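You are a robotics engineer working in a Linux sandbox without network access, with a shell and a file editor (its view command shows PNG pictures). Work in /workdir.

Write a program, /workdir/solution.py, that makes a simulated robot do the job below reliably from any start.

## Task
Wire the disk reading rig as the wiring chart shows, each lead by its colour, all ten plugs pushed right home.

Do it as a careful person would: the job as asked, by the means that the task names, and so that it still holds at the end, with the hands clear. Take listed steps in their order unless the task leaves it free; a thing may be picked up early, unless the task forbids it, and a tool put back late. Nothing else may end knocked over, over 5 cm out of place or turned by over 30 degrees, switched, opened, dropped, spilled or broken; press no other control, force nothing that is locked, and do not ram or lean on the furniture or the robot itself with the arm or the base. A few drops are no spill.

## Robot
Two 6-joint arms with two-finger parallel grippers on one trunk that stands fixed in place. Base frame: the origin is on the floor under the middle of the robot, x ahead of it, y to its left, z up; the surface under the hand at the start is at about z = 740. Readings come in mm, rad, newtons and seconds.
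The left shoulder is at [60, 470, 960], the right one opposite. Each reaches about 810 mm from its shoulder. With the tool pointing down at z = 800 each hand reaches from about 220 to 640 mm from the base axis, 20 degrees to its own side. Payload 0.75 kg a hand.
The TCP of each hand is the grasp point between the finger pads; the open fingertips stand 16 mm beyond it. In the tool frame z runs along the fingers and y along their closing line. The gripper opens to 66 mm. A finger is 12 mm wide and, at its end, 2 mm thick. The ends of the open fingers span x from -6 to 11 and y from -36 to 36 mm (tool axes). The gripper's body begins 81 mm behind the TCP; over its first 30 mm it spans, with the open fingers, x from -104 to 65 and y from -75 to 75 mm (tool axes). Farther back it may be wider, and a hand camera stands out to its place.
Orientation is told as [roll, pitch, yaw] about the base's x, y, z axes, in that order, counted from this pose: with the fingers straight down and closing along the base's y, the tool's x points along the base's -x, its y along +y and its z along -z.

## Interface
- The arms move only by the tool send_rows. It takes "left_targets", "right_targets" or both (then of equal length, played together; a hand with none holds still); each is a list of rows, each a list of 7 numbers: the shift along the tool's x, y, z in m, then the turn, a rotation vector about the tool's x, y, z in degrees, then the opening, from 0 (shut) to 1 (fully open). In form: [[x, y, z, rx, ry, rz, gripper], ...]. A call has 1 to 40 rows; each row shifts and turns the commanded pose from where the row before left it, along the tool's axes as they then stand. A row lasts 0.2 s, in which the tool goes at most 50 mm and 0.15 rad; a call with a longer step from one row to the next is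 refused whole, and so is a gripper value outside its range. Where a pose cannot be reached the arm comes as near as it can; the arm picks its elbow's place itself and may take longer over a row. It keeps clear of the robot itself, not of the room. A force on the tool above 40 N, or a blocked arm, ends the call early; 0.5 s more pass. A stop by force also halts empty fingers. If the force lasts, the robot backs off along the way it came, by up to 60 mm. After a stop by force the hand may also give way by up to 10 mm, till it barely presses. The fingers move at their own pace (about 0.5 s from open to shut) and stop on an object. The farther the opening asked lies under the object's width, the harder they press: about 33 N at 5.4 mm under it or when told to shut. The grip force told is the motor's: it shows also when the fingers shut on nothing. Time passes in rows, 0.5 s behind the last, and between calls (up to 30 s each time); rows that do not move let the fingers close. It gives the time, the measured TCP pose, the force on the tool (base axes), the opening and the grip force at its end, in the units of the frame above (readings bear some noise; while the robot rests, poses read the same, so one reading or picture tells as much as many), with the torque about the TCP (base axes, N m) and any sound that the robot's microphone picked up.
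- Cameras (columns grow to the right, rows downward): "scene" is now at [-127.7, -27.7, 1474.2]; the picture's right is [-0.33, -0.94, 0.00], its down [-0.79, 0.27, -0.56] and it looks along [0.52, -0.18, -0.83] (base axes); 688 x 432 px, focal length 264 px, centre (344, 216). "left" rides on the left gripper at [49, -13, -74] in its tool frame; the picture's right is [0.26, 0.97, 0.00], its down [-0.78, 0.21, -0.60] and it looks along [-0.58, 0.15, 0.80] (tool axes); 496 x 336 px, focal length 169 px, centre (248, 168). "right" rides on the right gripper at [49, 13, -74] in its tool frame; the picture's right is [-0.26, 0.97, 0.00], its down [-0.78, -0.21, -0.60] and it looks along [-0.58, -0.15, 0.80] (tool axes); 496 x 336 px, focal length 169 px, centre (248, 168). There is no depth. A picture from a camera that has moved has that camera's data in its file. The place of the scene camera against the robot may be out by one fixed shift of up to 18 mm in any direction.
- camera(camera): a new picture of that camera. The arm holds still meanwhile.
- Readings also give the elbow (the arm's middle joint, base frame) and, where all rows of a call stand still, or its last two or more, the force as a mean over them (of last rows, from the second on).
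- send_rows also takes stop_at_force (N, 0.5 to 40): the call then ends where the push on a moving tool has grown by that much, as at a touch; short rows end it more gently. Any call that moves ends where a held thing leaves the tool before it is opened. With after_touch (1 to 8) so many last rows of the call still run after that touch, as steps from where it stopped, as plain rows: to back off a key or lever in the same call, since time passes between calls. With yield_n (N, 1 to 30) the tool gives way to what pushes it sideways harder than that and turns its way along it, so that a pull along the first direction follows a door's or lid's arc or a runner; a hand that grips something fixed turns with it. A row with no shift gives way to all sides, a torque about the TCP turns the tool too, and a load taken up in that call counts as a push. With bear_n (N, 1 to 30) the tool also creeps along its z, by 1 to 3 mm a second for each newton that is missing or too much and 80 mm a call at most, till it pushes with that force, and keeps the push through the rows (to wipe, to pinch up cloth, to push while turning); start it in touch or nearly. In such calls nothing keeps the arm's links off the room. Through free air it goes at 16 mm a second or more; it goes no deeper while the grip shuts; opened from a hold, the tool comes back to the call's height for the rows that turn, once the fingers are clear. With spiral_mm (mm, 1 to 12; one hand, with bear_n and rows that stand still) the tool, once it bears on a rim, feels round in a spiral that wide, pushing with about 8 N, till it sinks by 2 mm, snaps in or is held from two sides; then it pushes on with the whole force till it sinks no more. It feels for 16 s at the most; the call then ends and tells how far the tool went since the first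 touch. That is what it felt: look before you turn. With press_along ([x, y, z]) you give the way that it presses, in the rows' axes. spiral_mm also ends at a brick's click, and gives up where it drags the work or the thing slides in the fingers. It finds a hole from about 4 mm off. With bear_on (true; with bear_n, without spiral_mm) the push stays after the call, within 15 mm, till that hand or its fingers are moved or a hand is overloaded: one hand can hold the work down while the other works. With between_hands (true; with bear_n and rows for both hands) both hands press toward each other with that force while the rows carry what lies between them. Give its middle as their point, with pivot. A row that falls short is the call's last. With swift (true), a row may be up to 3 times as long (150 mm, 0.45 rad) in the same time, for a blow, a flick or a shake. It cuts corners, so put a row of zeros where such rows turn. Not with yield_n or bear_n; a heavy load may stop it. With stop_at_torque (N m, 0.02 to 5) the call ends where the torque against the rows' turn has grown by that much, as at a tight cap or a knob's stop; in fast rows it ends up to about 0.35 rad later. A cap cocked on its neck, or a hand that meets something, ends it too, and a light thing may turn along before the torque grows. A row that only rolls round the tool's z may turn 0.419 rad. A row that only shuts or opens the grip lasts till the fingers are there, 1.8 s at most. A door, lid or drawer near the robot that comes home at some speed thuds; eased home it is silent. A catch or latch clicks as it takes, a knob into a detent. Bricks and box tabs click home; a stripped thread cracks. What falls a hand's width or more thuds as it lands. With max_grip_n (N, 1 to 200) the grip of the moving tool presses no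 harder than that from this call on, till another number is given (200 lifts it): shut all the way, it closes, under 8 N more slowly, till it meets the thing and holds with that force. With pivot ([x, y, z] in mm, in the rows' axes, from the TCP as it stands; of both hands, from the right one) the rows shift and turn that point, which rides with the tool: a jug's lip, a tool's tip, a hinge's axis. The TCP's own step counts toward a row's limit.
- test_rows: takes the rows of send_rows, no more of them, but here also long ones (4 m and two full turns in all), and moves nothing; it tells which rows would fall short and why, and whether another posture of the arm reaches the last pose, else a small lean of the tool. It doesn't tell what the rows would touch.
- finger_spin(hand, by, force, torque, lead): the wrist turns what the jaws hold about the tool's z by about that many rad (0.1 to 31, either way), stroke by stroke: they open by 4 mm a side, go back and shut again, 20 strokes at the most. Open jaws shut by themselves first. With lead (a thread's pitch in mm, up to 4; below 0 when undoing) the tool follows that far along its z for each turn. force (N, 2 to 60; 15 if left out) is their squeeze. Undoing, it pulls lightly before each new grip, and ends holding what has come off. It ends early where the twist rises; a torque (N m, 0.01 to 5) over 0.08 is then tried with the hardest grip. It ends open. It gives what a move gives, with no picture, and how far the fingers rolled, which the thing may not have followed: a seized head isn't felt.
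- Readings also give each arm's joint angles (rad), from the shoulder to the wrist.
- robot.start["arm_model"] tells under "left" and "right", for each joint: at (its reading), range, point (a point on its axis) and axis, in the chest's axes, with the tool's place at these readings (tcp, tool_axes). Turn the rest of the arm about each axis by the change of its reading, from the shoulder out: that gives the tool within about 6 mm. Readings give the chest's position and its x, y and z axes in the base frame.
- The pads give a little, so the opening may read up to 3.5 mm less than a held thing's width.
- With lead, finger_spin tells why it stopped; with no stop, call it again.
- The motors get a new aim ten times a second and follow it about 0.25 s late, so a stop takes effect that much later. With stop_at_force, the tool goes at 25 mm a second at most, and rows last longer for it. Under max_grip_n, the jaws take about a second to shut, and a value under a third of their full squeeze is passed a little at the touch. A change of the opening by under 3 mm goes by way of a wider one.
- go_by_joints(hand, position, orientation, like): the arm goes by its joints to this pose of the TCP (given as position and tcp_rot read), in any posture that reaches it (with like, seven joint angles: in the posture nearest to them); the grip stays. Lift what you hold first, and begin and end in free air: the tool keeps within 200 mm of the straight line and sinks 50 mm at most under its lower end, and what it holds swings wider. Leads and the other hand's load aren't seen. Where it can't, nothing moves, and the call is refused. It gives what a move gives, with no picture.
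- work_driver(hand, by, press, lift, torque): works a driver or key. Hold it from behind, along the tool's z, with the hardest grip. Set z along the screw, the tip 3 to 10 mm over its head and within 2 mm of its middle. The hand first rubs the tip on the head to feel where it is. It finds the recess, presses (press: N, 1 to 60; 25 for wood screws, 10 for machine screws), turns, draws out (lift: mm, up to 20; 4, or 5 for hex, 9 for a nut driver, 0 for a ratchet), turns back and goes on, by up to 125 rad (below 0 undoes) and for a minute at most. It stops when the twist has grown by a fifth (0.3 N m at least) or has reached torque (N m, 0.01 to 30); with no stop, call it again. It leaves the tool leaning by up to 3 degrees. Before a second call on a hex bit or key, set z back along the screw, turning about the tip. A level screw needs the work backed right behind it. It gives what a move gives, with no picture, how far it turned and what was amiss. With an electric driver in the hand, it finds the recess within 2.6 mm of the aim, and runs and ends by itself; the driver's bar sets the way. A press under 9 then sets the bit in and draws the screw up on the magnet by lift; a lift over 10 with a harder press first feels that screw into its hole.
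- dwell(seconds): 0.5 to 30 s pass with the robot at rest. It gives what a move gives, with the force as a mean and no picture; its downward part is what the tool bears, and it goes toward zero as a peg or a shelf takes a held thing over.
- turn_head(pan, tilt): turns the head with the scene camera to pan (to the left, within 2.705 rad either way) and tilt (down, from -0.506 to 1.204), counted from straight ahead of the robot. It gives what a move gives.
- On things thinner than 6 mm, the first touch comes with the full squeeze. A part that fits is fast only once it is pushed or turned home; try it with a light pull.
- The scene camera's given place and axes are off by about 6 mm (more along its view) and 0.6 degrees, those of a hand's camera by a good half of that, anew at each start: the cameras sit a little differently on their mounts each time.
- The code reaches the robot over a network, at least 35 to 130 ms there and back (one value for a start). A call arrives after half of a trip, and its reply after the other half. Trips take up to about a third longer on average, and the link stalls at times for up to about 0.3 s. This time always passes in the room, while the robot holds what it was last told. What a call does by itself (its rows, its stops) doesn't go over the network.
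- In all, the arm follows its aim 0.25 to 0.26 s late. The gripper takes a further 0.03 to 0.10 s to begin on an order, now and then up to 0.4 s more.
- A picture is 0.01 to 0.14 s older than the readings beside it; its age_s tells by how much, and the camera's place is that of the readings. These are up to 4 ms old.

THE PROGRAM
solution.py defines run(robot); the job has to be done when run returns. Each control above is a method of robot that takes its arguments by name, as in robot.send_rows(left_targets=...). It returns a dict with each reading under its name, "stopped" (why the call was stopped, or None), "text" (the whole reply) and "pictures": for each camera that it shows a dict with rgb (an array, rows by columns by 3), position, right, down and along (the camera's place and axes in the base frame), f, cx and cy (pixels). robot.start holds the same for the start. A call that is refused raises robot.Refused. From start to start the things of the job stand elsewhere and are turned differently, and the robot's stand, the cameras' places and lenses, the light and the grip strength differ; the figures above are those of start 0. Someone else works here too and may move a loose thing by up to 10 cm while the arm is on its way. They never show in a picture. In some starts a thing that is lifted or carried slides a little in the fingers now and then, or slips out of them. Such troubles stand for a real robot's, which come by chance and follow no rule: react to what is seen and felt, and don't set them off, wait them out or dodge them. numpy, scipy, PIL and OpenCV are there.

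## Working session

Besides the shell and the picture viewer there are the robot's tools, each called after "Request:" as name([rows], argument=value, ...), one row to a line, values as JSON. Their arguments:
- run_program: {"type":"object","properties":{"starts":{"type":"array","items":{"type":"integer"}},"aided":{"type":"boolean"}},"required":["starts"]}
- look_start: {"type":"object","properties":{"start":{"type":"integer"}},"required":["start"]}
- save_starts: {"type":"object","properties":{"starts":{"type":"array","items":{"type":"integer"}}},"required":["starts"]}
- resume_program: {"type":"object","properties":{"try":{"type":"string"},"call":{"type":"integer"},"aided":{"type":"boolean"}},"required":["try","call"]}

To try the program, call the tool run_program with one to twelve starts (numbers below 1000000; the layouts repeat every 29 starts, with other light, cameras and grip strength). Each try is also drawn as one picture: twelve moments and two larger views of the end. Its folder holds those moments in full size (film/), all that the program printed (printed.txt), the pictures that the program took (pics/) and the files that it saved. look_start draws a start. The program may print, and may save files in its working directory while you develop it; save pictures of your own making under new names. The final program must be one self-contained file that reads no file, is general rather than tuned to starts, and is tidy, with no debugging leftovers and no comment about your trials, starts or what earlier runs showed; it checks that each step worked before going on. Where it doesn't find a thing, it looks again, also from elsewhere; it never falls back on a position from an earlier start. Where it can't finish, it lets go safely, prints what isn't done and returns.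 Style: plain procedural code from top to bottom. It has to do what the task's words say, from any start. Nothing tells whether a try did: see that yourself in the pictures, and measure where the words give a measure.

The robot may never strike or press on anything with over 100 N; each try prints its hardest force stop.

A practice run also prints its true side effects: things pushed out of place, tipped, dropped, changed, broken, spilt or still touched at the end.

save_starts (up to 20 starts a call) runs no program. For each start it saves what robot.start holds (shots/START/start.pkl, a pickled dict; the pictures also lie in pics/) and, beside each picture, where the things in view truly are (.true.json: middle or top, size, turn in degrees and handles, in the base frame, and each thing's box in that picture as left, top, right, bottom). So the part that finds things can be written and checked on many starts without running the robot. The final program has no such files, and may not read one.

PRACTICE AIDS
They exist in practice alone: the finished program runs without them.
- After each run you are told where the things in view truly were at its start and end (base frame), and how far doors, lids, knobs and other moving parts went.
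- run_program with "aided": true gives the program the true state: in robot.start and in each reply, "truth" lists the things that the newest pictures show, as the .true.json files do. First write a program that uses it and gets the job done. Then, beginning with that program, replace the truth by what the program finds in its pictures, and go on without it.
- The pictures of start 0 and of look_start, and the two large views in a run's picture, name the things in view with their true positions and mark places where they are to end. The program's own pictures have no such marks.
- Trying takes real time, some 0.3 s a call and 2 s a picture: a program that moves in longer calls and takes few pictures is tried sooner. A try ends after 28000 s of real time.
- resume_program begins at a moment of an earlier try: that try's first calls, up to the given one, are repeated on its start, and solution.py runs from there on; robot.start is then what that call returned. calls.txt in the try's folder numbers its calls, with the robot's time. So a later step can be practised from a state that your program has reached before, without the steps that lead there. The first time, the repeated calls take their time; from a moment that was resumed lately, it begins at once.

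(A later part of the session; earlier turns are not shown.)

```bash
cd /workdir && ls && wc -l src/*.py && cat mk.sh
```

```text
T0.pkl
ba.py
ba13.pkl
cams13.pkl
dims.py
e.py
e1.py
holds
jp.py
lay.pkl
lib
mk.sh
mount13.pkl
o1.txt
o2.txt
old
pics
runs
s1.py
s10.py
s11.py
s12.py
s13.py
s14.py
s15.py
s2.py
s3.py
s4.py
s5.py
s6.py
s7.py
s8.py
s9.py
seg.sh
shots
solution.py
src
start0
t.py
t2.py
t3.py
th.py
tp.py
tq.py
tr.sh
trace.txt
v
v13.pkl
x.py
  117 src/a_geom.py
   71 src/b_finger.py
  196 src/c_rig.py
  296 src/d_plug.py
  194 src/f_arm.py
   79 src/g_setup.py
  825 src/h_job.py
 1778 total
#!/bin/sh
cd /workdir; cat src/*.py $1 lib/trace.py > solution.py; python3 -c "import solution"
```

```bash
cd /workdir && cat src/h_job.py
```

```text
# ---------------------------------------------------------------- choosing a hand and a hold
# A "spot" is where the fingertips go and a "hold" is the tool's pose, both in a plug's frame.

WIRING = {  # as the chart shows it; from right to left, so that no finished lead hangs over waiting plugs
    "red": ("screen 12 V", "supply 12 V"),
    "black": ("computer 19 V", "supply 19 V"),
    "grey": ("computer VIDEO", "screen VIDEO"),
    "blue": ("dock DATA", "computer FAST"),
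    "yellow": ("switch 2", "computer NET"),
}
LEAD_OF = {socket: colour for colour, sockets in WIRING.items() for socket in sockets}
CARRY_Z = 62.0
RAKE_OPENING = 5.0
# The least depth (mm) and the most skew (degrees) with which a plug may show in a picture and count as home.
LIMITS, LIMITS_ONCE_PRESSED = (-0.7, 2.1), (-1.2, 4.0)
BODY_FRONT, BODY_MIDDLE, BODY_REAR = 11.0, 15.0, 21.0
AWAY = np.array([-0.26, 0, -0.97])  # in the tool's axes: the way on which the fingers sweep no further room
# Boxes as their lowest and highest corners: the devices, the disk in its dock, the monitor and the table.
OBSTACLES = np.array([[(0, y - w / 2, 0), (d, y + w / 2, h)] for y, w, d, h in (v["box"] for v in DEVICES.values())]
                     + [[(40, 125, 0), (80, 221, 130)], [(45, -236, 0), (60, -118, 159)],
                        [(-900, -900, -900), (900, 900, 0)]])
PLATFORM = np.array([[(-900, -900, 0), (168, 900, 835)]])  # the robot's own body, in the base frame
# The hand in the tool's frame: the bracket, the rail, the camera and the fingers' knuckles.
HAND_BOXES = [[(-108, -24, -125), (-50, 24, -81)], [(-40, -75, -111), (30, 75, -81)],
              [(42, -26, -95), (66, 26, -70)], [(-28, -44, -60), (20, 44, -40)]]
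HAND_POINTS = np.concatenate([np.stack(np.meshgrid(*np.linspace(low, high, 7).T), -1).reshape(-1, 3)
                              for low, high in HAND_BOXES])


def home(socket, out=0.0):
    """The pose of a plug in that socket, or so many mm in front of there."""
    return pose((-out, SOCKETS[socket][0], SOCKET_Z))


def apart(one, other):
    return np.linalg.norm((one - other)[:3, 3])


def body_spot(colour, back=BODY_REAR, lift=2.0):
    """The spot so far back from the body's front and so far above its underside."""
    return pose((-back, 0, lift - PLUGS[colour][2] / 2))


def hold_at(spot, tilt):
    return spot @ pose((0, 0, 5.2 * np.sin(np.radians(tilt))), leaning(tilt)) @ pose((0, 0, -16))


def on_cable(hold):
    return np.linalg.norm(apply(hold, (0, 0, 16))) > 2 * BODY_MIDDLE


def clearance(tool, boxes=OBSTACLES):
    points = apply(tool, HAND_POINTS)[:, None]
    return np.linalg.norm(points - np.clip(points, boxes[:, 0], boxes[:, 1]), axis=-1).min()


def hanging_cable(colour, y):
    """Points of the arc in which a lead hangs from its socket at y, as far as it is well above the table."""
    middle = np.mean([SOCKETS[socket][0] for socket in WIRING[colour]])
    out = np.linspace(0, 0.72, 15)
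    return np.c_[-44 - (150 - abs(y - middle) / 2) * out, middle + (y - middle) * (1 - out ** 2) ** 0.35,
                 SOCKET_Z - 36 * out ** 2]


def plug_points(plugs, but=None):
    """Points all over these (colour, pose) plugs and their hanging cables, leaving out the plug at the pose but."""
    points = [np.zeros((0, 3))]
    for colour, plug in plugs:
        length, width, height, _, tip = PLUGS[colour]
        if but is None or apart(plug, but) > 11:
            body = [(x, y * width / 2, z * height / 2) for x in np.linspace(-length, 0, 6) for _, y, z in CORNERS[:4]]
            points.append(apply(plug, body + [(x, 0, 3) for x in (tip, -length - 7, -length - 14, -length - 21)]))
            if plug[2, 3] == SOCKET_Z:
                points.append(hanging_cable(colour, plug[1, 3]))
    return np.concatenate(points)


def plugged(sockets):
    return [(LEAD_OF[socket], home(socket)) for socket in sockets]


def on_table(plugs):
    return [(colour, plug) for colour, plug in plugs if plug[2, 3] < SOCKET_Z / 2]


def room_around(colour, plug, points):
    return gaps(plug_points([(colour, plug)]), points).min()


def crowding(tool, opening, points):
    """A cost for how near the points are to the wedge that the fingers fill. Their backs may ease hanging cable aside."""
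    x, y, z = apply(inverse(tool), points).T
    up = 16 - z
    give = 0.4 * up * np.clip((-40 - points[:, 0]) / 30, 0, 1) * (points[:, 2] > SOCKET_Z / 2)
    ends = np.max([-up, x - 5.2 - 0.18 * up, -x - 5.2 - 0.37 * up], axis=0)
    sides = abs(y) - opening / 2 - 2 - 0.46 * up
    room, untouched = (np.maximum(ends, sides + eased).min(initial=9) for eased in (give, 0))
    return ((9 - room) / 3) ** 2 + (room - untouched) / 2 if room > 2.5 else np.inf


def strain(arm, *tools):
    """A cost for how near these poses bring the arm to its limits, a straight wrist or an obstacle."""
    worst = 0.0
    for tool in tools:
        room = min(clearance(tool), clearance(arm.rig @ tool, PLATFORM))
        joints = joints_for(arm, tool) if room > 5 else None
        margin = 0 if joints is None else abs(arm.limits.T - joints).min()
        if margin < 0.05 or joints[2] < 0.25 or joints[4] < 0.1:
            return np.inf
        parts = [(0.85 - joints[2]) / 0.2, (0.45 - joints[4]) / 0.15, (abs(joints[3]) - 1.4) / 0.5, (16 - room) / 5,
                 (0.15 - margin) / 0.05]
        worst = max(worst, np.sum(np.maximum(parts, 0) ** 2))
    return worst


def strain_on_table(arm, tool):
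    return strain(arm, tool, tool @ pose(70 * AWAY))


def can_push(arm, socket, hold, beyond):
    """The fingers must stay off the face, and the soft arm has to aim beyond it to push."""
    fingers = apply(home(socket) @ hold, [(-5.2, 0, 16), (-19, 0, -21)])
    clear = fingers[:, 0].max() < -2 and clearance(home(socket) @ hold) > 3
    return clear and joints_for(arm, home(socket, -beyond) @ hold) is not None


def strain_at_socket(arm, socket, hold):
    for cost, beyond in ((0, 14), (8, 7)):
        if can_push(arm, socket, hold, beyond):
            return cost + strain(arm, home(socket) @ hold, home(socket, 35) @ hold)
    return np.inf


def cheapest_first(options):
    return sorted([option for option in options if option[0] < np.inf], key=lambda option: option[0])


def ways_in(job, socket):
    """The (cost, arm, tilt) with which a plug can be pushed into this socket."""
    spot = body_spot(LEAD_OF[socket])
    return cheapest_first(
        (strain_at_socket(arm, socket, hold_at(spot, tilt)) + ((tilt - 22) / 15) ** 2 + 0.5 * arm.parked, arm, tilt)
        for arm in job.arms for tilt in range(15, 52, 3))


def body_grips(seen, wary):
    """(cost, spot, opening) on a plug's body. Near other cables, or if wary, the fingertips stay above cable height."""
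    options = []
    for back in (BODY_FRONT, BODY_MIDDLE, BODY_REAR):
        for cost, spare in ((2 * wary, 14), (0.7, 8)):
            opening = PLUGS[seen.colour][1] + spare
            clutter = clutter_in(seen, seen.plug, -back - 9, -back + 7, opening / 2 + 3)
            spot = body_spot(seen.colour, back, 4.7 if wary or clutter > 12 else 2)
            options.append((cost + clutter / 10 + abs(back - (BODY_REAR if wary else BODY_MIDDLE)) / 3, spot, opening))
    return options


def cable_grips(seen, best, count):
    """(cost, spot, opening) on so many first links of a plug's cable, of which one is the best to hold."""
    return [(2 + abs(k - best) / 3 + clutter_in(seen, link, -9, 7, 11) / 5,
             inverse(seen.plug) @ link @ pose((0, 0, 0.3 - link[2, 3])), CABLE + 12)
            for k, link in enumerate(seen.cable[:count]) if seen.plain[k] > 0.35]


def links_to_pull(job, seen):
    """How many links of a plug's cable may be pulled. Beyond a lead that it is draped over, the plug would catch."""
    course, count = course_of(seen), LINKS
    for colour, plug in plugged(job.filled):
        close = np.flatnonzero(gaps(course, plug_points([(colour, plug)])) < 8)
        if colour != seen.colour and len(close) and not lies_under(seen, colour, close[0] + 18):
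            count = min(count, max(0, len(seen.cable) - (len(course) - close[0]) // 3))
    return count


def lead_over_mate(seen, others, y):
    """How far y lies from the lead's other loose plug, counted toward this plug's side of it."""
    mates = [plug[1, 3] for colour, plug in on_table(others) if colour == seen.colour and apart(plug, seen.plug) > 11]
    return min([(y - mate) * np.sign(seen.plug[1, 3] - mate) for mate in mates], default=np.inf)


def in_finished_loop(job, plug):
    return any(job.filled >= {left, right} and SOCKETS[left][0] > plug[1, 3] > SOCKETS[right][0]
               for left, right in WIRING.values())


def choose_grip(job, pairs, others, wary):
    """The best (seen plug, socket, arm, hold, opening) for any of the (seen plug, socket) pairs, or None.

    A plug in a finished lead's loop goes first, since its mate would drag it against that lead.
    """
    options = []
    for seen, socket in pairs:
        near, grips = plug_points(others, seen.plug), body_grips(seen, wary)
        base = apart(home(socket), seen.plug) / 100 + max(0, 60 - lead_over_mate(seen, others, SOCKETS[socket][0])) / 8
        base += cover(seen) / 10 - 4 * in_finished_loop(job, seen.plug)
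        for cost, arm, tilt in ways_in(job, socket):
            for extra, spot, opening in grips:
                hold = hold_at(spot, tilt)
                extra += crowding(seen.plug @ hold, opening, near) + wary * max(0, 33 - tilt) / 8
                options.append((base + cost + extra, seen, socket, arm, hold, opening))
    least, best = np.inf, None
    for cost, seen, socket, arm, hold, opening in cheapest_first(options):
        if cost < least:
            cost += strain_on_table(arm, seen.plug @ hold) + strain_at_socket(arm, socket, hold) / 2
        if cost < least:
            least, best = cost, (seen, socket, arm, hold, opening)
    return best


def free_places(job, seen, others):
    """(cost, pose) of places on the table to which a plug could be shifted."""
    colour, plug = seen.colour, seen.plug
    bare = np.maximum(likeness(seen.picture, "wood"), likeness(seen.picture, colour))
    patch = [(x, y, 0) for x in range(-36, 9, 4) for y in range(-18, 19, 2)]
    near = plug_points(others, plug)
    anchors = [home(socket, 45) for socket in WIRING[colour] if socket in job.filled]
    options = []
    for x in (-70, -90, -110, -135, -160):
        for y in plug[1, 3] + np.arange(-195, 196, 15):
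            for heading in np.r_[np.radians([0, -20, 20, -45, 45]), turn_vector(plug)[2]]:
                place = pose((x, y, plug[2, 3]), turn((0, 0, heading)))
                slack = all(apart(place, anchor) < 205 for anchor in anchors)
                if slack and apart(place, plug) > 25 and abs(y) < 330 and lead_over_mate(seen, others, y) > 25:
                    step = difference(place, plug)
                    cost = np.linalg.norm(step[:3]) / 50 + abs(step[5]) + abs(heading)
                    cost += 12 * (1 - seen_at(seen.picture, bare, apply(place, patch), 0.85).mean())
                    options.append((cost + ((30 - room_around(colour, place, near)) / 10) ** 2, place))
    return cheapest_first(options)


def retaking(arm, tilt, seen, place, near):
    """A cost for taking a plug up from a new place, from which its cable may pull it some way back."""
    hold = hold_at(body_spot(seen.colour), tilt)
    sprung = pose(place[:3, 3] + 20 * unit((seen.plug - place)[:3, 3]), seen.plug[:3, :3])
    return (strain_on_table(arm, place @ hold) + min(4, strain(arm, sprung @ hold))
            + crowding(place @ hold, PLUGS[seen.colour][1] + 9, near))


def choose_move(job, seen, sockets, others, spots, places):
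    """The best (arm, hold, opening, place) to shift a plug to where it can be taken to one of the sockets, or None."""
    near, grips = plug_points(others, seen.plug), []
    hanging = plug_points(plugged(job.filled))
    near_now = np.r_[hanging, plug_points(on_table(others), seen.plug)]
    for cost, spot, opening in spots:
        for tilt in range(0, 41, 10):
            hold = hold_at(spot, tilt)
            extra = ((tilt - 18) / 15) ** 2 + crowding(seen.plug @ hold, opening, near_now)
            grips += [(cost + extra + 2 * strain_on_table(arm, seen.plug @ hold), arm, hold, opening)
                      for arm in job.arms if extra < np.inf]
    grips = cheapest_first(grips)
    takers = cheapest_first(way for socket in sockets for way in ways_in(job, socket))[:5:2]
    least, best = 45, None
    for cost, place in places if grips and takers else []:
        if cost + grips[0][0] > least - 1.5:
            break
        cost += min(12, *(extra - takers[0][0] + retaking(arm, tilt, seen, place, near) for extra, arm, tilt in takers))
        step = inverse(seen.plug) @ place
        for extra, arm, hold, opening in grips:
            bending = max(0, step[0, 3] + 15) / 10 + abs(turn_vector(step)[2]) * (apart(hold, np.eye(4)) / 45) ** 2
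            extra += cost + (bending if on_cable(hold) else crowding(place @ hold, opening, near_now))
            if extra < least - 0.5:
                way = [pose(s * (seen.plug - place)[:3, 3]) @ place @ hold for s in (0, 0.3, 0.6) if on_cable(hold)]
                extra += 2 * strain_on_table(arm, place @ hold) + sum(crowding(t, CABLE, hanging) for t in way)
            if extra < least - 0.5:
                least, best = extra, (arm, hold, opening, place)
    return best


def easiest(job, options):
    """Of (cost, tool poses, more) options, the best once an arm's strain is counted: (arm, poses, more) or None."""
    least, best = np.inf, None
    for cost, tools, more in cheapest_first(options)[:150]:
        for arm in job.arms if cost < least - 0.5 else []:
            total = cost + arm.parked + sum(strain_on_table(arm, tool) for tool in tools)
            if total < least:
                least, best = total, (arm, tools, more)
    return best


def choose_rake(job, seen, others):
    """The best way for the fingertips to push a plug to where there is more room: (arm, poses, place) or None."""
    colour, plug, body = seen.colour, seen.plug, PLUGS[seen.colour][1]
    near, own = plug_points(others, plug), plug_points([(colour, plug)])
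    options = []
    for angle, length in product(np.radians(range(90, 271, 15)), (25, 50)):
        way = turn((0, 0, angle)) @ [length, 0, 0]
        place = pose(way) @ plug
        cost = min(8, crowding(place @ hold_at(body_spot(colour), 20), body + 9, near))
        cost += max(0, place[0, 3] + 85) / 4 + ((30 - room_around(colour, place, near)) / 10) ** 2
        for (back, width), heading, tilt in product(((10, body), (20, body), (38, 2)), (-0.5, 0, 0.5), (8, 18, 28)):
            start = apply(plug, (-back, 0, 4.7 - plug[2, 3])) - (width / 2 + 17) * unit(way)
            if start[0] < -9 and place[0, 3] > -180:
                first = hold_at(pose(start, turn((0, 0, heading))), tilt)
                tools = [pose(s * (way + 9 * unit(way))) @ first for s in np.linspace(0, 1, 6)]
< truncated lines 295-509 >
    set_opening(arm, 0)
    if on_cable(hold):
        return lying if holds(arm, CABLE) else None
    pitch = turn_vector(hold[:3, :3] @ lying[:3, :3])[1]
    centred = pose(lying[:3, 3] * [1, 0, 1], hold[:3, :3].T @ turn((0, pitch, 0)))
    return centred if holds(arm, PLUGS[colour][1], 0) else None  # any wider, and a cable is caught beside the plug


def carry(job, arm, colour, held, place):
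    """Take the held plug over a place, first drawing it out from under plugs that are in their sockets."""
    plug = true_pose(arm) @ held
    stops = []
    if plug[0, 3] > -60 and room_around(colour, plug, plug_points(plugged(job.filled))) < 30:
        plug = pose((-65 - plug[0, 3], 0, 4)) @ plug
        stops.append(plug)
    stops += [pose((0, 0, CARRY_Z - end[2, 3])) @ end for end in (plug, place)]
    return reach_all(arm, [stop @ inverse(held) for stop in stops], 100)


def set_down(job, arm, colour, held, place):
    """Carry a plug to a place on the table, or draw it there if it is held by its cable."""
    if on_cable(inverse(held)):
        there = reach_all(arm, [pose((0, 0, 14)) @ tool for tool in (true_pose(arm), place @ inverse(held))], 70)
    else:
        there = carry(job, arm, colour, held, place)
    if there:
        reach(arm, pose((0, 0, 0.5)) @ place @ inverse(held), 60)
    job.hints[colour] = (true_pose(arm) @ held)[:2, 3]


def make_move(job, seen, move):
    if move is None or not call_in(job.arms, move[0]):
        return False
    arm, hold, opening, place = move
    held = grip(arm, seen.colour, seen.plug, hold, opening)
    if held is not None:
        set_down(job, arm, seen.colour, held, place)
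    let_go(arm)
    return True


def shift_plug(job, seen, sockets, others, by_cable=False, any_link=False):
    """Lay a plug down where a hand can take it to its socket. False if there is no way to try that."""
    whole = study(overview(job, seen.plug), seen.colour, seen.plug)
    spots = cable_grips(whole, 0, LINKS if any_link else links_to_pull(job, whole))
    spots += [] if by_cable else body_grips(seen, False)
    return make_move(job, seen, choose_move(job, seen, sockets, others, spots, free_places(job, seen, others)))


def rake_plug(job, seen, others):
    """Push a plug out of a tight place with the fingertips. False if there is no way to try that."""
    rake = choose_rake(job, seen, others)
    if rake is None or not call_in(job.arms, rake[0]):
        return False
    arm, (first, last), place = rake
    if reach(arm, first @ pose(70 * AWAY), 200):
        look(arm)
        set_opening(arm, RAKE_OPENING)
        if reach(arm, first @ pose(2 * AWAY), 70) and settle(arm, first, (3, 3, 1.5)):
            travel(arm, last, 30)
            job.hints[seen.colour] = place[:2, 3]
    let_go(arm)
    return True


def shift_neighbour(job, seen, others):
    """Shift another lead's plug that lies close against this one. False if there is no way to try that."""
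    for colour, plug in on_table(others):
        if colour != seen.colour and room_around(colour, plug, plug_points([(seen.colour, seen.plug)])) < 14:
            return shift_plug(job, study(seen.picture, colour, plug), set(WIRING[colour]) - job.filled, others)
    return False


def swing_off(job, upper, lower, others):
    """Lift a lead's loop off another, on top of which it would ride along. False if there is no way to try that."""
    swing = choose_swing(job, upper, lower, others)
    if swing is None or not call_in(job.arms, swing[0]):
        return False
    arm, (first, last), (plug, hold, opening) = swing
    if grip(arm, upper[0].colour, plug, hold, opening) is not None:
        reach_all(arm, [pose((0, 0, up)) @ tool for up, tool in ((35, first), (35, last), (12, last))], 70)
    let_go(arm)
    return True


def untwist(job, crossing, right, lower, others):
    """Lay a plug that has crossed over a lead's left strand back into its loop, or first widen that to the right.

    False if there is no way to try either.
    """
    strands = [np.r_[[seen.plug[:3, 3] * [0, 1, 1]], course_of(seen)] for seen in lower]
    loop = np.r_[strands[0], strands[1][::-1]]
    others = others + plugged(WIRING[right.colour][:1])
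    near = np.r_[loop, plug_points(others, crossing.plug)]
    inside = [(cost, place) for cost, place in free_places(job, crossing, others) if (crossing.plug - place)[0, 3] < 40
              and encloses(loop, place[:3, 3]) and room_around(crossing.colour, place, near) > 15]
    wider = [(cost, place) for cost, place in free_places(job, right, others) if 50 < (right.plug - place)[1, 3] < 95]
    for seen, places in ((crossing, inside), (right, wider)):
        move = choose_move(job, seen, WIRING[seen.colour][1:], others, body_grips(seen, False), places)
        if make_move(job, seen, move):
            return True
    return False


def untangle(job, loose, others):
    """Part this lead from a waiting one that lies across it. True if that was tried."""
    colour = loose[0].colour
    waiting = [other for other in WIRING if other != colour and job.filled.isdisjoint(WIRING[other])]
    picture = overview(job, loose[0].plug) if waiting else loose[0].picture
    lower = [study(picture, colour, seen.plug) for seen in loose]
    for other in waiting:
        found = survey(job, other, 2) if any(lies_under(seen, other) for seen in lower) else []
        if len(found) == 2:
            upper = [study(picture, other, seen.plug) for seen in found]
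            if not any(lies_under(seen, colour) for seen in upper):
                return swing_off(job, upper, lower, others)
            meeting = np.flatnonzero(gaps(course_of(upper[1]), course_of(lower[0])) < 1.5)
            if len(meeting) and not lies_under(upper[1], colour, meeting[0] + 8):
                return untwist(job, found[1], loose[1], lower, others)
    return False


# ---------------------------------------------------------------- plugging in

def check_hold(arm, colour, held):
    """Look whether the plug has slid in the fingers. Gives its pose in the tool's frame, or None."""
    picture = look(arm)
    plug, _, fitting = fit_plug(picture, colour, picture["tool"] @ held, within(2, 0.3, 0.8, 1, 1, 0.7))
    fits = [(fitting + 0.08, plug)]
    for slide, pitch in ((0, 0), (0, 0.2), (0, -0.2), (6, 0), (-6, 0)):
        guess = picture["tool"] @ nudge(np.array([0, 0, 12, 0, pitch, 0])) @ pose((0, 0, -12)) @ held
        plug, _, fitting = fit_plug(picture, colour, guess @ pose((slide, 0, 0)), within(3, 0.3, 2, 1, 6, 0.7))
        fits.append((fitting, plug))
    fitting, plug = max(fits, key=lambda fit: fit[0])
    return inverse(picture["tool"]) @ plug if holds(arm, PLUGS[colour][1]) and fitting > 0.3 else None


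def off_socket(arm, held, socket):
    """Where the end of the held plug's tip stands from the mouth of the socket."""
    return apply(inverse(home(socket)) @ true_pose(arm) @ held, (PLUGS[LEAD_OF[socket]][4], 0, 0))


def push(arm, held, rows, **options):
    """Press the held plug along its tip. True if it is heard to snap in."""
    snaps = arm.heard.count("snap")
    if send(arm, [arm.aim] * rows, press_along=held[:3, 0].tolist(), **options):
        arm.aim = pose(arm.rig[:3, 0] * 6) @ arm.read
    return arm.heard.count("snap") > snaps


def plug_in(arm, held, socket):
    """From in front of its socket, push the held plug in till it snaps home.

    It comes up in steps that all go forward, since joints that turn back stick. A push drifts away from
    the arm's own side, so it begins a little toward that side.
    """
    colour = LEAD_OF[socket]
    width, tip = PLUGS[colour][1], PLUGS[colour][4]
    for aside, level, slack in ((0.5, -0.2, 1.2), (0.8, 0.5, 1.6), (1.0, -1.0, 2.5), (0.3, 1.2, 4.0)):
        for gap in (22, 14, 9, 5, 1.5):
            goal = pose((0, aside * SIDE[arm.name] - 0.2, level)) @ home(socket, tip + gap)
            if not reach(arm, goal @ inverse(held), 50):
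                return False
            if gap == 14:
                held = check_hold(arm, colour, held)
                if held is None or not can_push(arm, socket, inverse(held), 2):
                    return False
        if abs(off_socket(arm, held, socket) - (goal - home(socket))[:3, 3])[1:].max() > slack:
            continue
        snapped = push(arm, held, 2, bear_n=15, spiral_mm=4)
        depth, *across = off_socket(arm, held, socket)
        if not snapped and holds(arm, width) and depth > 4 and np.hypot(*across) < 4:
            snapped = push(arm, held, 12, bear_n=13)
        if snapped or not holds(arm, width):
            return snapped
        travel(arm, pose((-35, 0, 0)) @ true_pose(arm), 50)
    return False


def press_home(job, socket):
    """Take hold of a plug that is in its socket but not home, and push it on."""
    colour = LEAD_OF[socket]
    plug, ways = inspect(job, socket), ways_in(job, socket)
    if plug is None or not ways or not call_in(job.arms, ways[0][1]):
        return
    _, arm, tilt = ways[0]
    held = grip(arm, colour, plug, hold_at(body_spot(colour), tilt), PLUGS[colour][1] + 12)
    if held is not None:
        travel(arm, home(socket, -1) @ inverse(held), 20)
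        if not push(arm, held, 12, bear_n=10) and off_socket(arm, held, socket)[0] < PLUGS[colour][4] - 3:
            plug_in(arm, held, socket)
        job.limits[socket] = LIMITS_ONCE_PRESSED
    let_go(arm)
    inspect(job, socket)


def make_room(job, arm, loose, socket):
    """Check that a socket is empty, and shift a plug that it would shut in. True if nothing had to change."""
    picture = view_from(arm, -105, SOCKETS[socket][0], 140)
    note_socket(job, socket, in_socket(picture, socket))
    if socket in job.filled:
        return False
    others = plugs_around(job, [picture], loose) + plugged([socket])
    hanging = plug_points(plugged([socket]))
    for colour, plug in on_table(others):
        tool = plug @ hold_at(body_spot(colour, BODY_MIDDLE), 24)
        shut_in = crowding(tool, PLUGS[colour][1] + 8, hanging) > 4 or room_around(colour, plug, hanging) < 6
        if shut_in and colour != LEAD_OF[socket] and job.shifts[socket] < 2:
            job.shifts[socket] += 1
            if shift_plug(job, study(picture, colour, plug), set(WIRING[colour]) - job.filled, others):
                return False
    return True


def take_to_socket(job, seen, socket, arm, hold, opening):
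    """Pick a plug up and plug it in, or else lay it back. Shutting the fingers on the wrong thing counts two misses."""
    colour, plug = seen.colour, seen.plug
    held = grip(arm, colour, plug, hold, opening)
    if held is None:
        job.misses[colour] += 2 if arm.opening == 0 else 1
        let_go(arm)
        return
    snapped = carry(job, arm, colour, held, home(socket, PLUGS[colour][4] + 26)) and plug_in(arm, held, socket)
    if not snapped and arm.width > 2 * CABLE:
        reach(arm, pose((-25, 0, 0)) @ true_pose(arm), 50)
        set_down(job, arm, colour, held, pose((min(0, -80 - plug[0, 3]), 0, 0)) @ plug)
    let_go(arm)
    job.limits[socket] = LIMITS
    note_socket(job, socket, in_socket(look(arm), socket))
    if snapped and socket not in job.home:
        inspect(job, socket)
    if not snapped:
        job.home.discard(socket)
    job.misses[colour] = 0 if socket in job.filled else job.misses[colour] + 1


def free_plug(job, seen, socket, others):
    """Get a plug out of a place from which it can't be taken, by other means each time. False if there are none."""
    means = [partial(shift_plug, sockets=[socket]), shift_neighbour, rake_plug,
             partial(shift_plug, sockets=[socket], by_cable=True, any_link=True)]
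    for _ in means:
        job.freeings[socket] += 1
        if means[(job.freeings[socket] - 1) % len(means)](job, seen, others=others):
            return True
    return False


def work_on(job, colour):
    """Take the next step with one lead: press a plug home, plug one in or shift one. False if there is none to take.

    A lead's first plug never goes across its second one. After a miss the grip is warier; after two, or
    where a cable lies over the plug, the plug is first drawn aside by its own cable.
    """
    for socket in WIRING[colour]:
        if socket in job.filled - job.home:
            press_home(job, socket)
            return True
    sockets = [socket for socket in WIRING[colour] if socket not in job.filled]
    loose = survey(job, colour, len(sockets))
    if not loose:
        return False
    others = plugs_around(job, [seen.picture for seen in loose], loose)
    if len(loose) == 2 and job.partings[colour] < 4 and untangle(job, loose, others):
        job.partings[colour] += 1
        return True
    pairs = [(seen, socket) for seen, socket in zip(loose * 2, sockets)
             if lead_over_mate(seen, others, SOCKETS[socket][0]) > 28]
    choice = choose_grip(job, pairs, others, job.misses[colour] > 0)
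    if choice is None:
        return any(free_plug(job, seen, socket, others) for seen, socket in pairs)
    seen, socket, arm = choice[:3]
    covered = cover(seen) > 25 or room_around(colour, seen.plug, plug_points(plugged(job.filled))) < 4
    if job.misses[colour] >= 2 or (covered and job.shifts[colour] < 2):
        job.misses[colour] = 0
        job.shifts[colour] += 1
        if shift_plug(job, seen, [socket], others, True):
            return True
    if call_in(job.arms, arm) and make_room(job, arm, loose, socket):
        take_to_socket(job, *choice)
        job.shifts[colour] = 0
    return True


def wire_leads(job):
    """Work on the first lead that isn't finished, till each is finished or has had its share of steps."""
    steps = dict.fromkeys(WIRING, 14)
    while True:
        follow_up_pops(job)
        due = [colour for colour in WIRING if steps[colour] and not job.home.issuperset(WIRING[colour])]
        if not due:
            return
        steps[due[0]] = steps[due[0]] - 1 if work_on(job, due[0]) else 0


def run(robot):
    job = SimpleNamespace(
        arms=[new_arm(robot, name) for name in HANDS], filled=set(), home=set(),
        limits=dict.fromkeys(LEAD_OF, LIMITS),
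        misses=Counter(), shifts=Counter(), freeings=Counter(), partings=Counter(),
        hints={colour: (-100, np.mean([SOCKETS[s][0] for s in sockets])) for colour, sockets in WIRING.items()})
    try:
        get_ready(robot, job.arms)
        for _ in range(4):
            wire_leads(job)
            for socket in sorted(LEAD_OF, key=lambda name: -SOCKETS[name][0]):
                inspect(job, socket)
            if len(job.home) == len(LEAD_OF):
                break
    except (GiveUp, robot.Refused) as trouble:
        print("Cannot go on:", trouble)
    for arm in job.arms:
        if arm.opening == 0:
            let_go(arm)
        withdraw(arm)
    missing = [f"{colour} plug in {socket}" for socket, colour in LEAD_OF.items() if socket not in job.home]
    print("Not done: " + ", ".join(missing) if missing else "All ten plugs are home.")
```

```bash
cd /workdir && sed -n 290,512p src/h_job.py
```

```text
        for (back, width), heading, tilt in product(((10, body), (20, body), (38, 2)), (-0.5, 0, 0.5), (8, 18, 28)):
            start = apply(plug, (-back, 0, 4.7 - plug[2, 3])) - (width / 2 + 17) * unit(way)
            if start[0] < -9 and place[0, 3] > -180:
                first = hold_at(pose(start, turn((0, 0, heading))), tilt)
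                tools = [pose(s * (way + 9 * unit(way))) @ first for s in np.linspace(0, 1, 6)]
                extra = max(crowding(tool, RAKE_OPENING, near) for tool in tools) + crowding(first, RAKE_OPENING, own)
                options.append((cost + extra + abs(back - 20) / 10 + abs(heading) + tilt / 15, tools[::5], place))
    return easiest(job, options)


def choose_swing(job, upper, lower, others):
    """The best way to swing a lead's loop round its plugs, off another: (arm, poses, (plug, hold, opening)) or None."""
    course, below = (np.concatenate([course_of(seen) for seen in lead]) for lead in (upper, lower))
    pivot = pose(np.mean([apply(seen.plug, (-BODY_MIDDLE, 0, 0)) for seen in upper], axis=0))
    near, hanging = plug_points(others), plug_points(plugged(job.filled))
    swings = []
    for angle, aside in product(np.radians(range(-70, 71, 10)), range(-60, 61, 20)):
        swing = pose((0, aside, 0)) @ pivot @ pose(axes=turn((0, 0, angle))) @ inverse(pivot)
        room = gaps(apply(swing, course), np.r_[below, hanging]).min()
        if room > 10:
            heading = turn_vector(swing @ upper[0].plug)[2]
            swings.append((abs(angle) + abs(aside) / 40 + 2 * heading ** 2 + (30 - room) / 20, swing))
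    options = []
    for (cost, swing), tilt in product(cheapest_first(swings)[:3], (0, 15)):
        to_left = (apply(swing, course) - course)[:, 1].mean() > 0
        seen = upper[0 if to_left else 1]  # held by its trailing strand, the loop would flip over
        for extra, spot, opening in cable_grips(seen, 20, LINKS):
            hold = hold_at(spot, tilt)
            tools = [seen.plug @ hold, swing @ seen.plug @ hold]
            extra += crowding(tools[0], opening, near) + crowding(pose((0, 0, 12)) @ tools[1], opening, near)
            options.append((cost + extra, tools, (seen.plug, hold, opening)))
    return easiest(job, options) if gaps(course, below).min() < 4 else None


# ---------------------------------------------------------------- looking for plugs

def view_from(arm, x, y, z, lean=16, back=0):
    """A picture with the hand as near to that place and lean as it gets, and so many mm back for each degree."""
    rise(arm, 90)
    arm.opening = FULL_OPENING
    for aside in range(0, 400, 20):
        for tilt in sorted((0, 8, 16, 26, 34), key=lambda tilt: abs(tilt - lean)):
            tool = pose((x - min(aside, 40) - back * tilt, y + aside * SIDE[arm.name], z), leaning(tilt))
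            if strain(arm, tool) < 2:
                travel(arm, tool, 180)
                return look(arm)
    return look(arm)


def view(job, x, y, z, **how):
    """A picture from that place by the hand on that side, or by the one at work if it is near enough."""
    side = apply(job.arms[0].rig, (x, y, z))[1]
    for arm in sorted(job.arms, key=lambda a: 160 * a.parked - side * SIDE[a.name]):
        if call_in(job.arms, arm):
            return view_from(arm, x, y, z, **how)
    raise GiveUp("neither hand's camera finds the devices")


def overview(job, plug):
    """A picture from so high above a lying plug's cable that the whole lead shows."""
    x, y, _ = apply(plug, (-100, 0, 0))
    return view(job, np.clip(x, -240, -150), y, 175, lean=0, back=3)


def survey(job, colour, count):
    """That many loose plugs of a lead as seen, from left to right.

    It looks first where the lead was last seen, then all along the table.
    """
    hint = job.hints[colour]
    places = [hint] + sorted([(x, y) for x in (-70, -200) for y in range(-330, 331, 110)],
                             key=lambda place: np.hypot(*np.subtract(place, hint)))
    found, visited = [], []
    while places and len(visited) < 18:
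        if sum(quality > (0.46 if len(visited) < 3 else 0.3) for quality, _, _ in found) >= count:
            break
        x, y = places.pop(0)
        if all(np.hypot(x - a, y - b) > 30 for a, b in visited):
            visited.append((x, y))
            picture = view(job, min(x - 40, -105), y, 140)
            for plug, quality in lying_plugs(picture, colour)[:3][::-1]:
                middle = plug @ pose((-BODY_MIDDLE, 0, 0))
                same = [apart(middle, other @ pose((-BODY_MIDDLE, 0, 0))) < 12 for _, other, _ in found]
                if all(quality > old[0] for old, twin in zip(found, same) if twin):
                    found = [old for old, twin in zip(found, same) if not twin] + [(quality, plug, picture)]
                    places = [middle[:2, 3]] * int(quality <= 0.46) + places
    found = sorted(found, key=lambda entry: -entry[0])[:count]
    return sorted([study(picture, colour, plug) for _, plug, picture in found], key=lambda seen: -seen.plug[1, 3])


def plugs_around(job, pictures, known):
    """The (colour, pose) of the plugs in the sockets, of one lead's seen plugs and of the others in these pictures."""
    others = plugged(job.filled) + [(seen.colour, seen.plug) for seen in known]
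    for colour, sockets in WIRING.items():
        loose = len(set(sockets) - job.filled)
        if loose and colour != known[0].colour:
            found = [plug for picture in {id(p): p for p in pictures}.values()
                     for plug, quality in lying_plugs(picture, colour)[:loose] if quality > 0.3]
            others += [(colour, plug) for plug in found]
            if found:
                job.hints[colour] = np.mean(found, axis=0)[:2, 3]
    return others


def front_edge(picture, colour, plug):
    """How far ahead of where this pose has it the body's top ends in the picture."""
    _, _, height, radius, _ = PLUGS[colour]
    steps = np.arange(-5.5, 3.6, 0.25)
    top = [[(x - 0.3 * radius, y, height / 2 - 0.3 * radius) for y in np.linspace(-2.5, 2.5, 5)] for x in steps]
    tones = sample(blur(picture["rgb"], 0.6), project(picture, apply(inverse(picture["camera"]) @ plug, top))).mean(1)
    return peak_offsets(np.linalg.norm(tones[4:] - tones[:-4], axis=1)[None], steps[2:-2])[0][0]


def in_socket(picture, socket):
    """The pose of the right plug as the picture shows it in this socket, or None."""
    play = within(3, 0.7, 0.4, 1, 1.3, 2)
    for out in (1.2, 5, 10):
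        plug, in_view, fitting = fit_plug(picture, LEAD_OF[socket], home(socket, out), play, (4, 2.5, 2, 2))
        if in_view * fitting > 0.55:
            seated = pose((0, plug[1, 3], SOCKET_Z), plug[:3, :3])
            return pose((min(front_edge(picture, LEAD_OF[socket], seated), plug[0, 3] + 0.8), 0, 0)) @ seated
    return None


def note_socket(job, socket, plug):
    """Record what a picture shows in a socket. A plug is home while it stays straight and as deep as it has been."""
    job.filled.discard(socket)
    job.home.discard(socket)
    if plug is not None:
        job.filled.add(socket)
        depth, skew = job.limits[socket]
        job.limits[socket] = max(depth, min(plug[0, 3], 0.7) - 1), skew
        if plug[0, 3] > depth and abs(np.degrees(turn_vector(plug)[2])) < skew:
            job.home.add(socket)


def inspect(job, socket):
    """Look into a socket, from the sides too if no plug shows. Gives the plug's pose or None."""
    for aside in (0, 35, -35):
        plug = in_socket(view(job, -55, SOCKETS[socket][0] + aside, 98), socket)
        if plug is not None:
            break
    note_socket(job, socket, plug)
    if plug is None:
        job.hints[LEAD_OF[socket]] = home(socket, 60)[:2, 3]
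    return plug


def follow_up_pops(job):
    """For each plug that was heard to come out, find the socket that has lost it."""
    for arm in job.arms:
        count, arm.heard = arm.heard.count("pop"), ""
        for socket in sorted(job.filled, key=lambda name: apart(home(name), true_pose(arm))):
            if count and inspect(job, socket) is None:
                count -= 1


# ---------------------------------------------------------------- taking and shifting a plug

def tip_error(arm, goal):
    return abs(apply(goal, (0, 0, 16)) - apply(true_pose(arm), (0, 0, 16)))


def reach(arm, goal, speed):
    """Move the tool to the goal. False if something keeps it from there."""
    for _ in range(3):
        if travel(arm, goal, speed) and tip_error(arm, goal).max() < 8:
            return True
        if np.linalg.norm(arm.force) > 15 or arm.width < 1:
            break
    return False


def reach_all(arm, goals, speed):
    return all(reach(arm, goal, speed) for goal in goals)


def settle(arm, goal, slack, tries=4):
    """Bring the fingertips to where the goal pose has them, within the slack (mm along the rig's axes)."""
    for _ in range(tries):
        over = (true_pose(arm) - goal)[2, 3]
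        if arm.force[2] > 14 and over < 3.5 and apply(goal, (0, 0, 16))[2] < 4:  # they are on the table already
            goal = pose((0, 0, over + 0.5)) @ goal
        elif np.all(tip_error(arm, goal) < slack):
            return True
        travel(arm, goal, 50)
    return np.all(tip_error(arm, goal) < 2 * np.array(slack))


def holds(arm, thickness, excess=0.8):
    return -2.7 < arm.width - thickness < excess


def let_go(arm):
    if arm.opening == 0:
        set_opening(arm, max(arm.width, CABLE) + 13)
    rise(arm, true_pose(arm)[2, 3] + 45)


def grip(arm, colour, plug, hold, opening):
    """Come down over a plug, looking on the way, and shut the fingers. Gives its pose in the tool's frame, or None."""
    arm.opening = opening + 8
    if not reach(arm, plug @ hold @ pose(70 * AWAY), 200):
        return None
    for above in (25, 2):
        if not reach(arm, plug @ hold @ pose(above * AWAY), 80):
            return None
        picture, arm.opening = look(arm), opening
        if on_cable(hold):
            aside = cable_aside(picture, colour, plug @ hold)
            if aside is None:
                return None
            plug = pose(aside * (plug @ hold)[:3, 1]) @ plug
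        else:
            plug, in_view, fitting = fit_lying(picture, colour, plug, (0, -3.5, -7, 3.5), (7, 4, 2.5, 2))
            if in_view * fitting < 0.35:
                return None
    if not settle(arm, plug @ hold, (3, 2.5, 1.6) if on_cable(hold) else (2.5, 2, 1)):
        return None
    lying = inverse(true_pose(arm)) @ plug
    set_opening(arm, 0)
    if on_cable(hold):
        return lying if holds(arm, CABLE) else None
```

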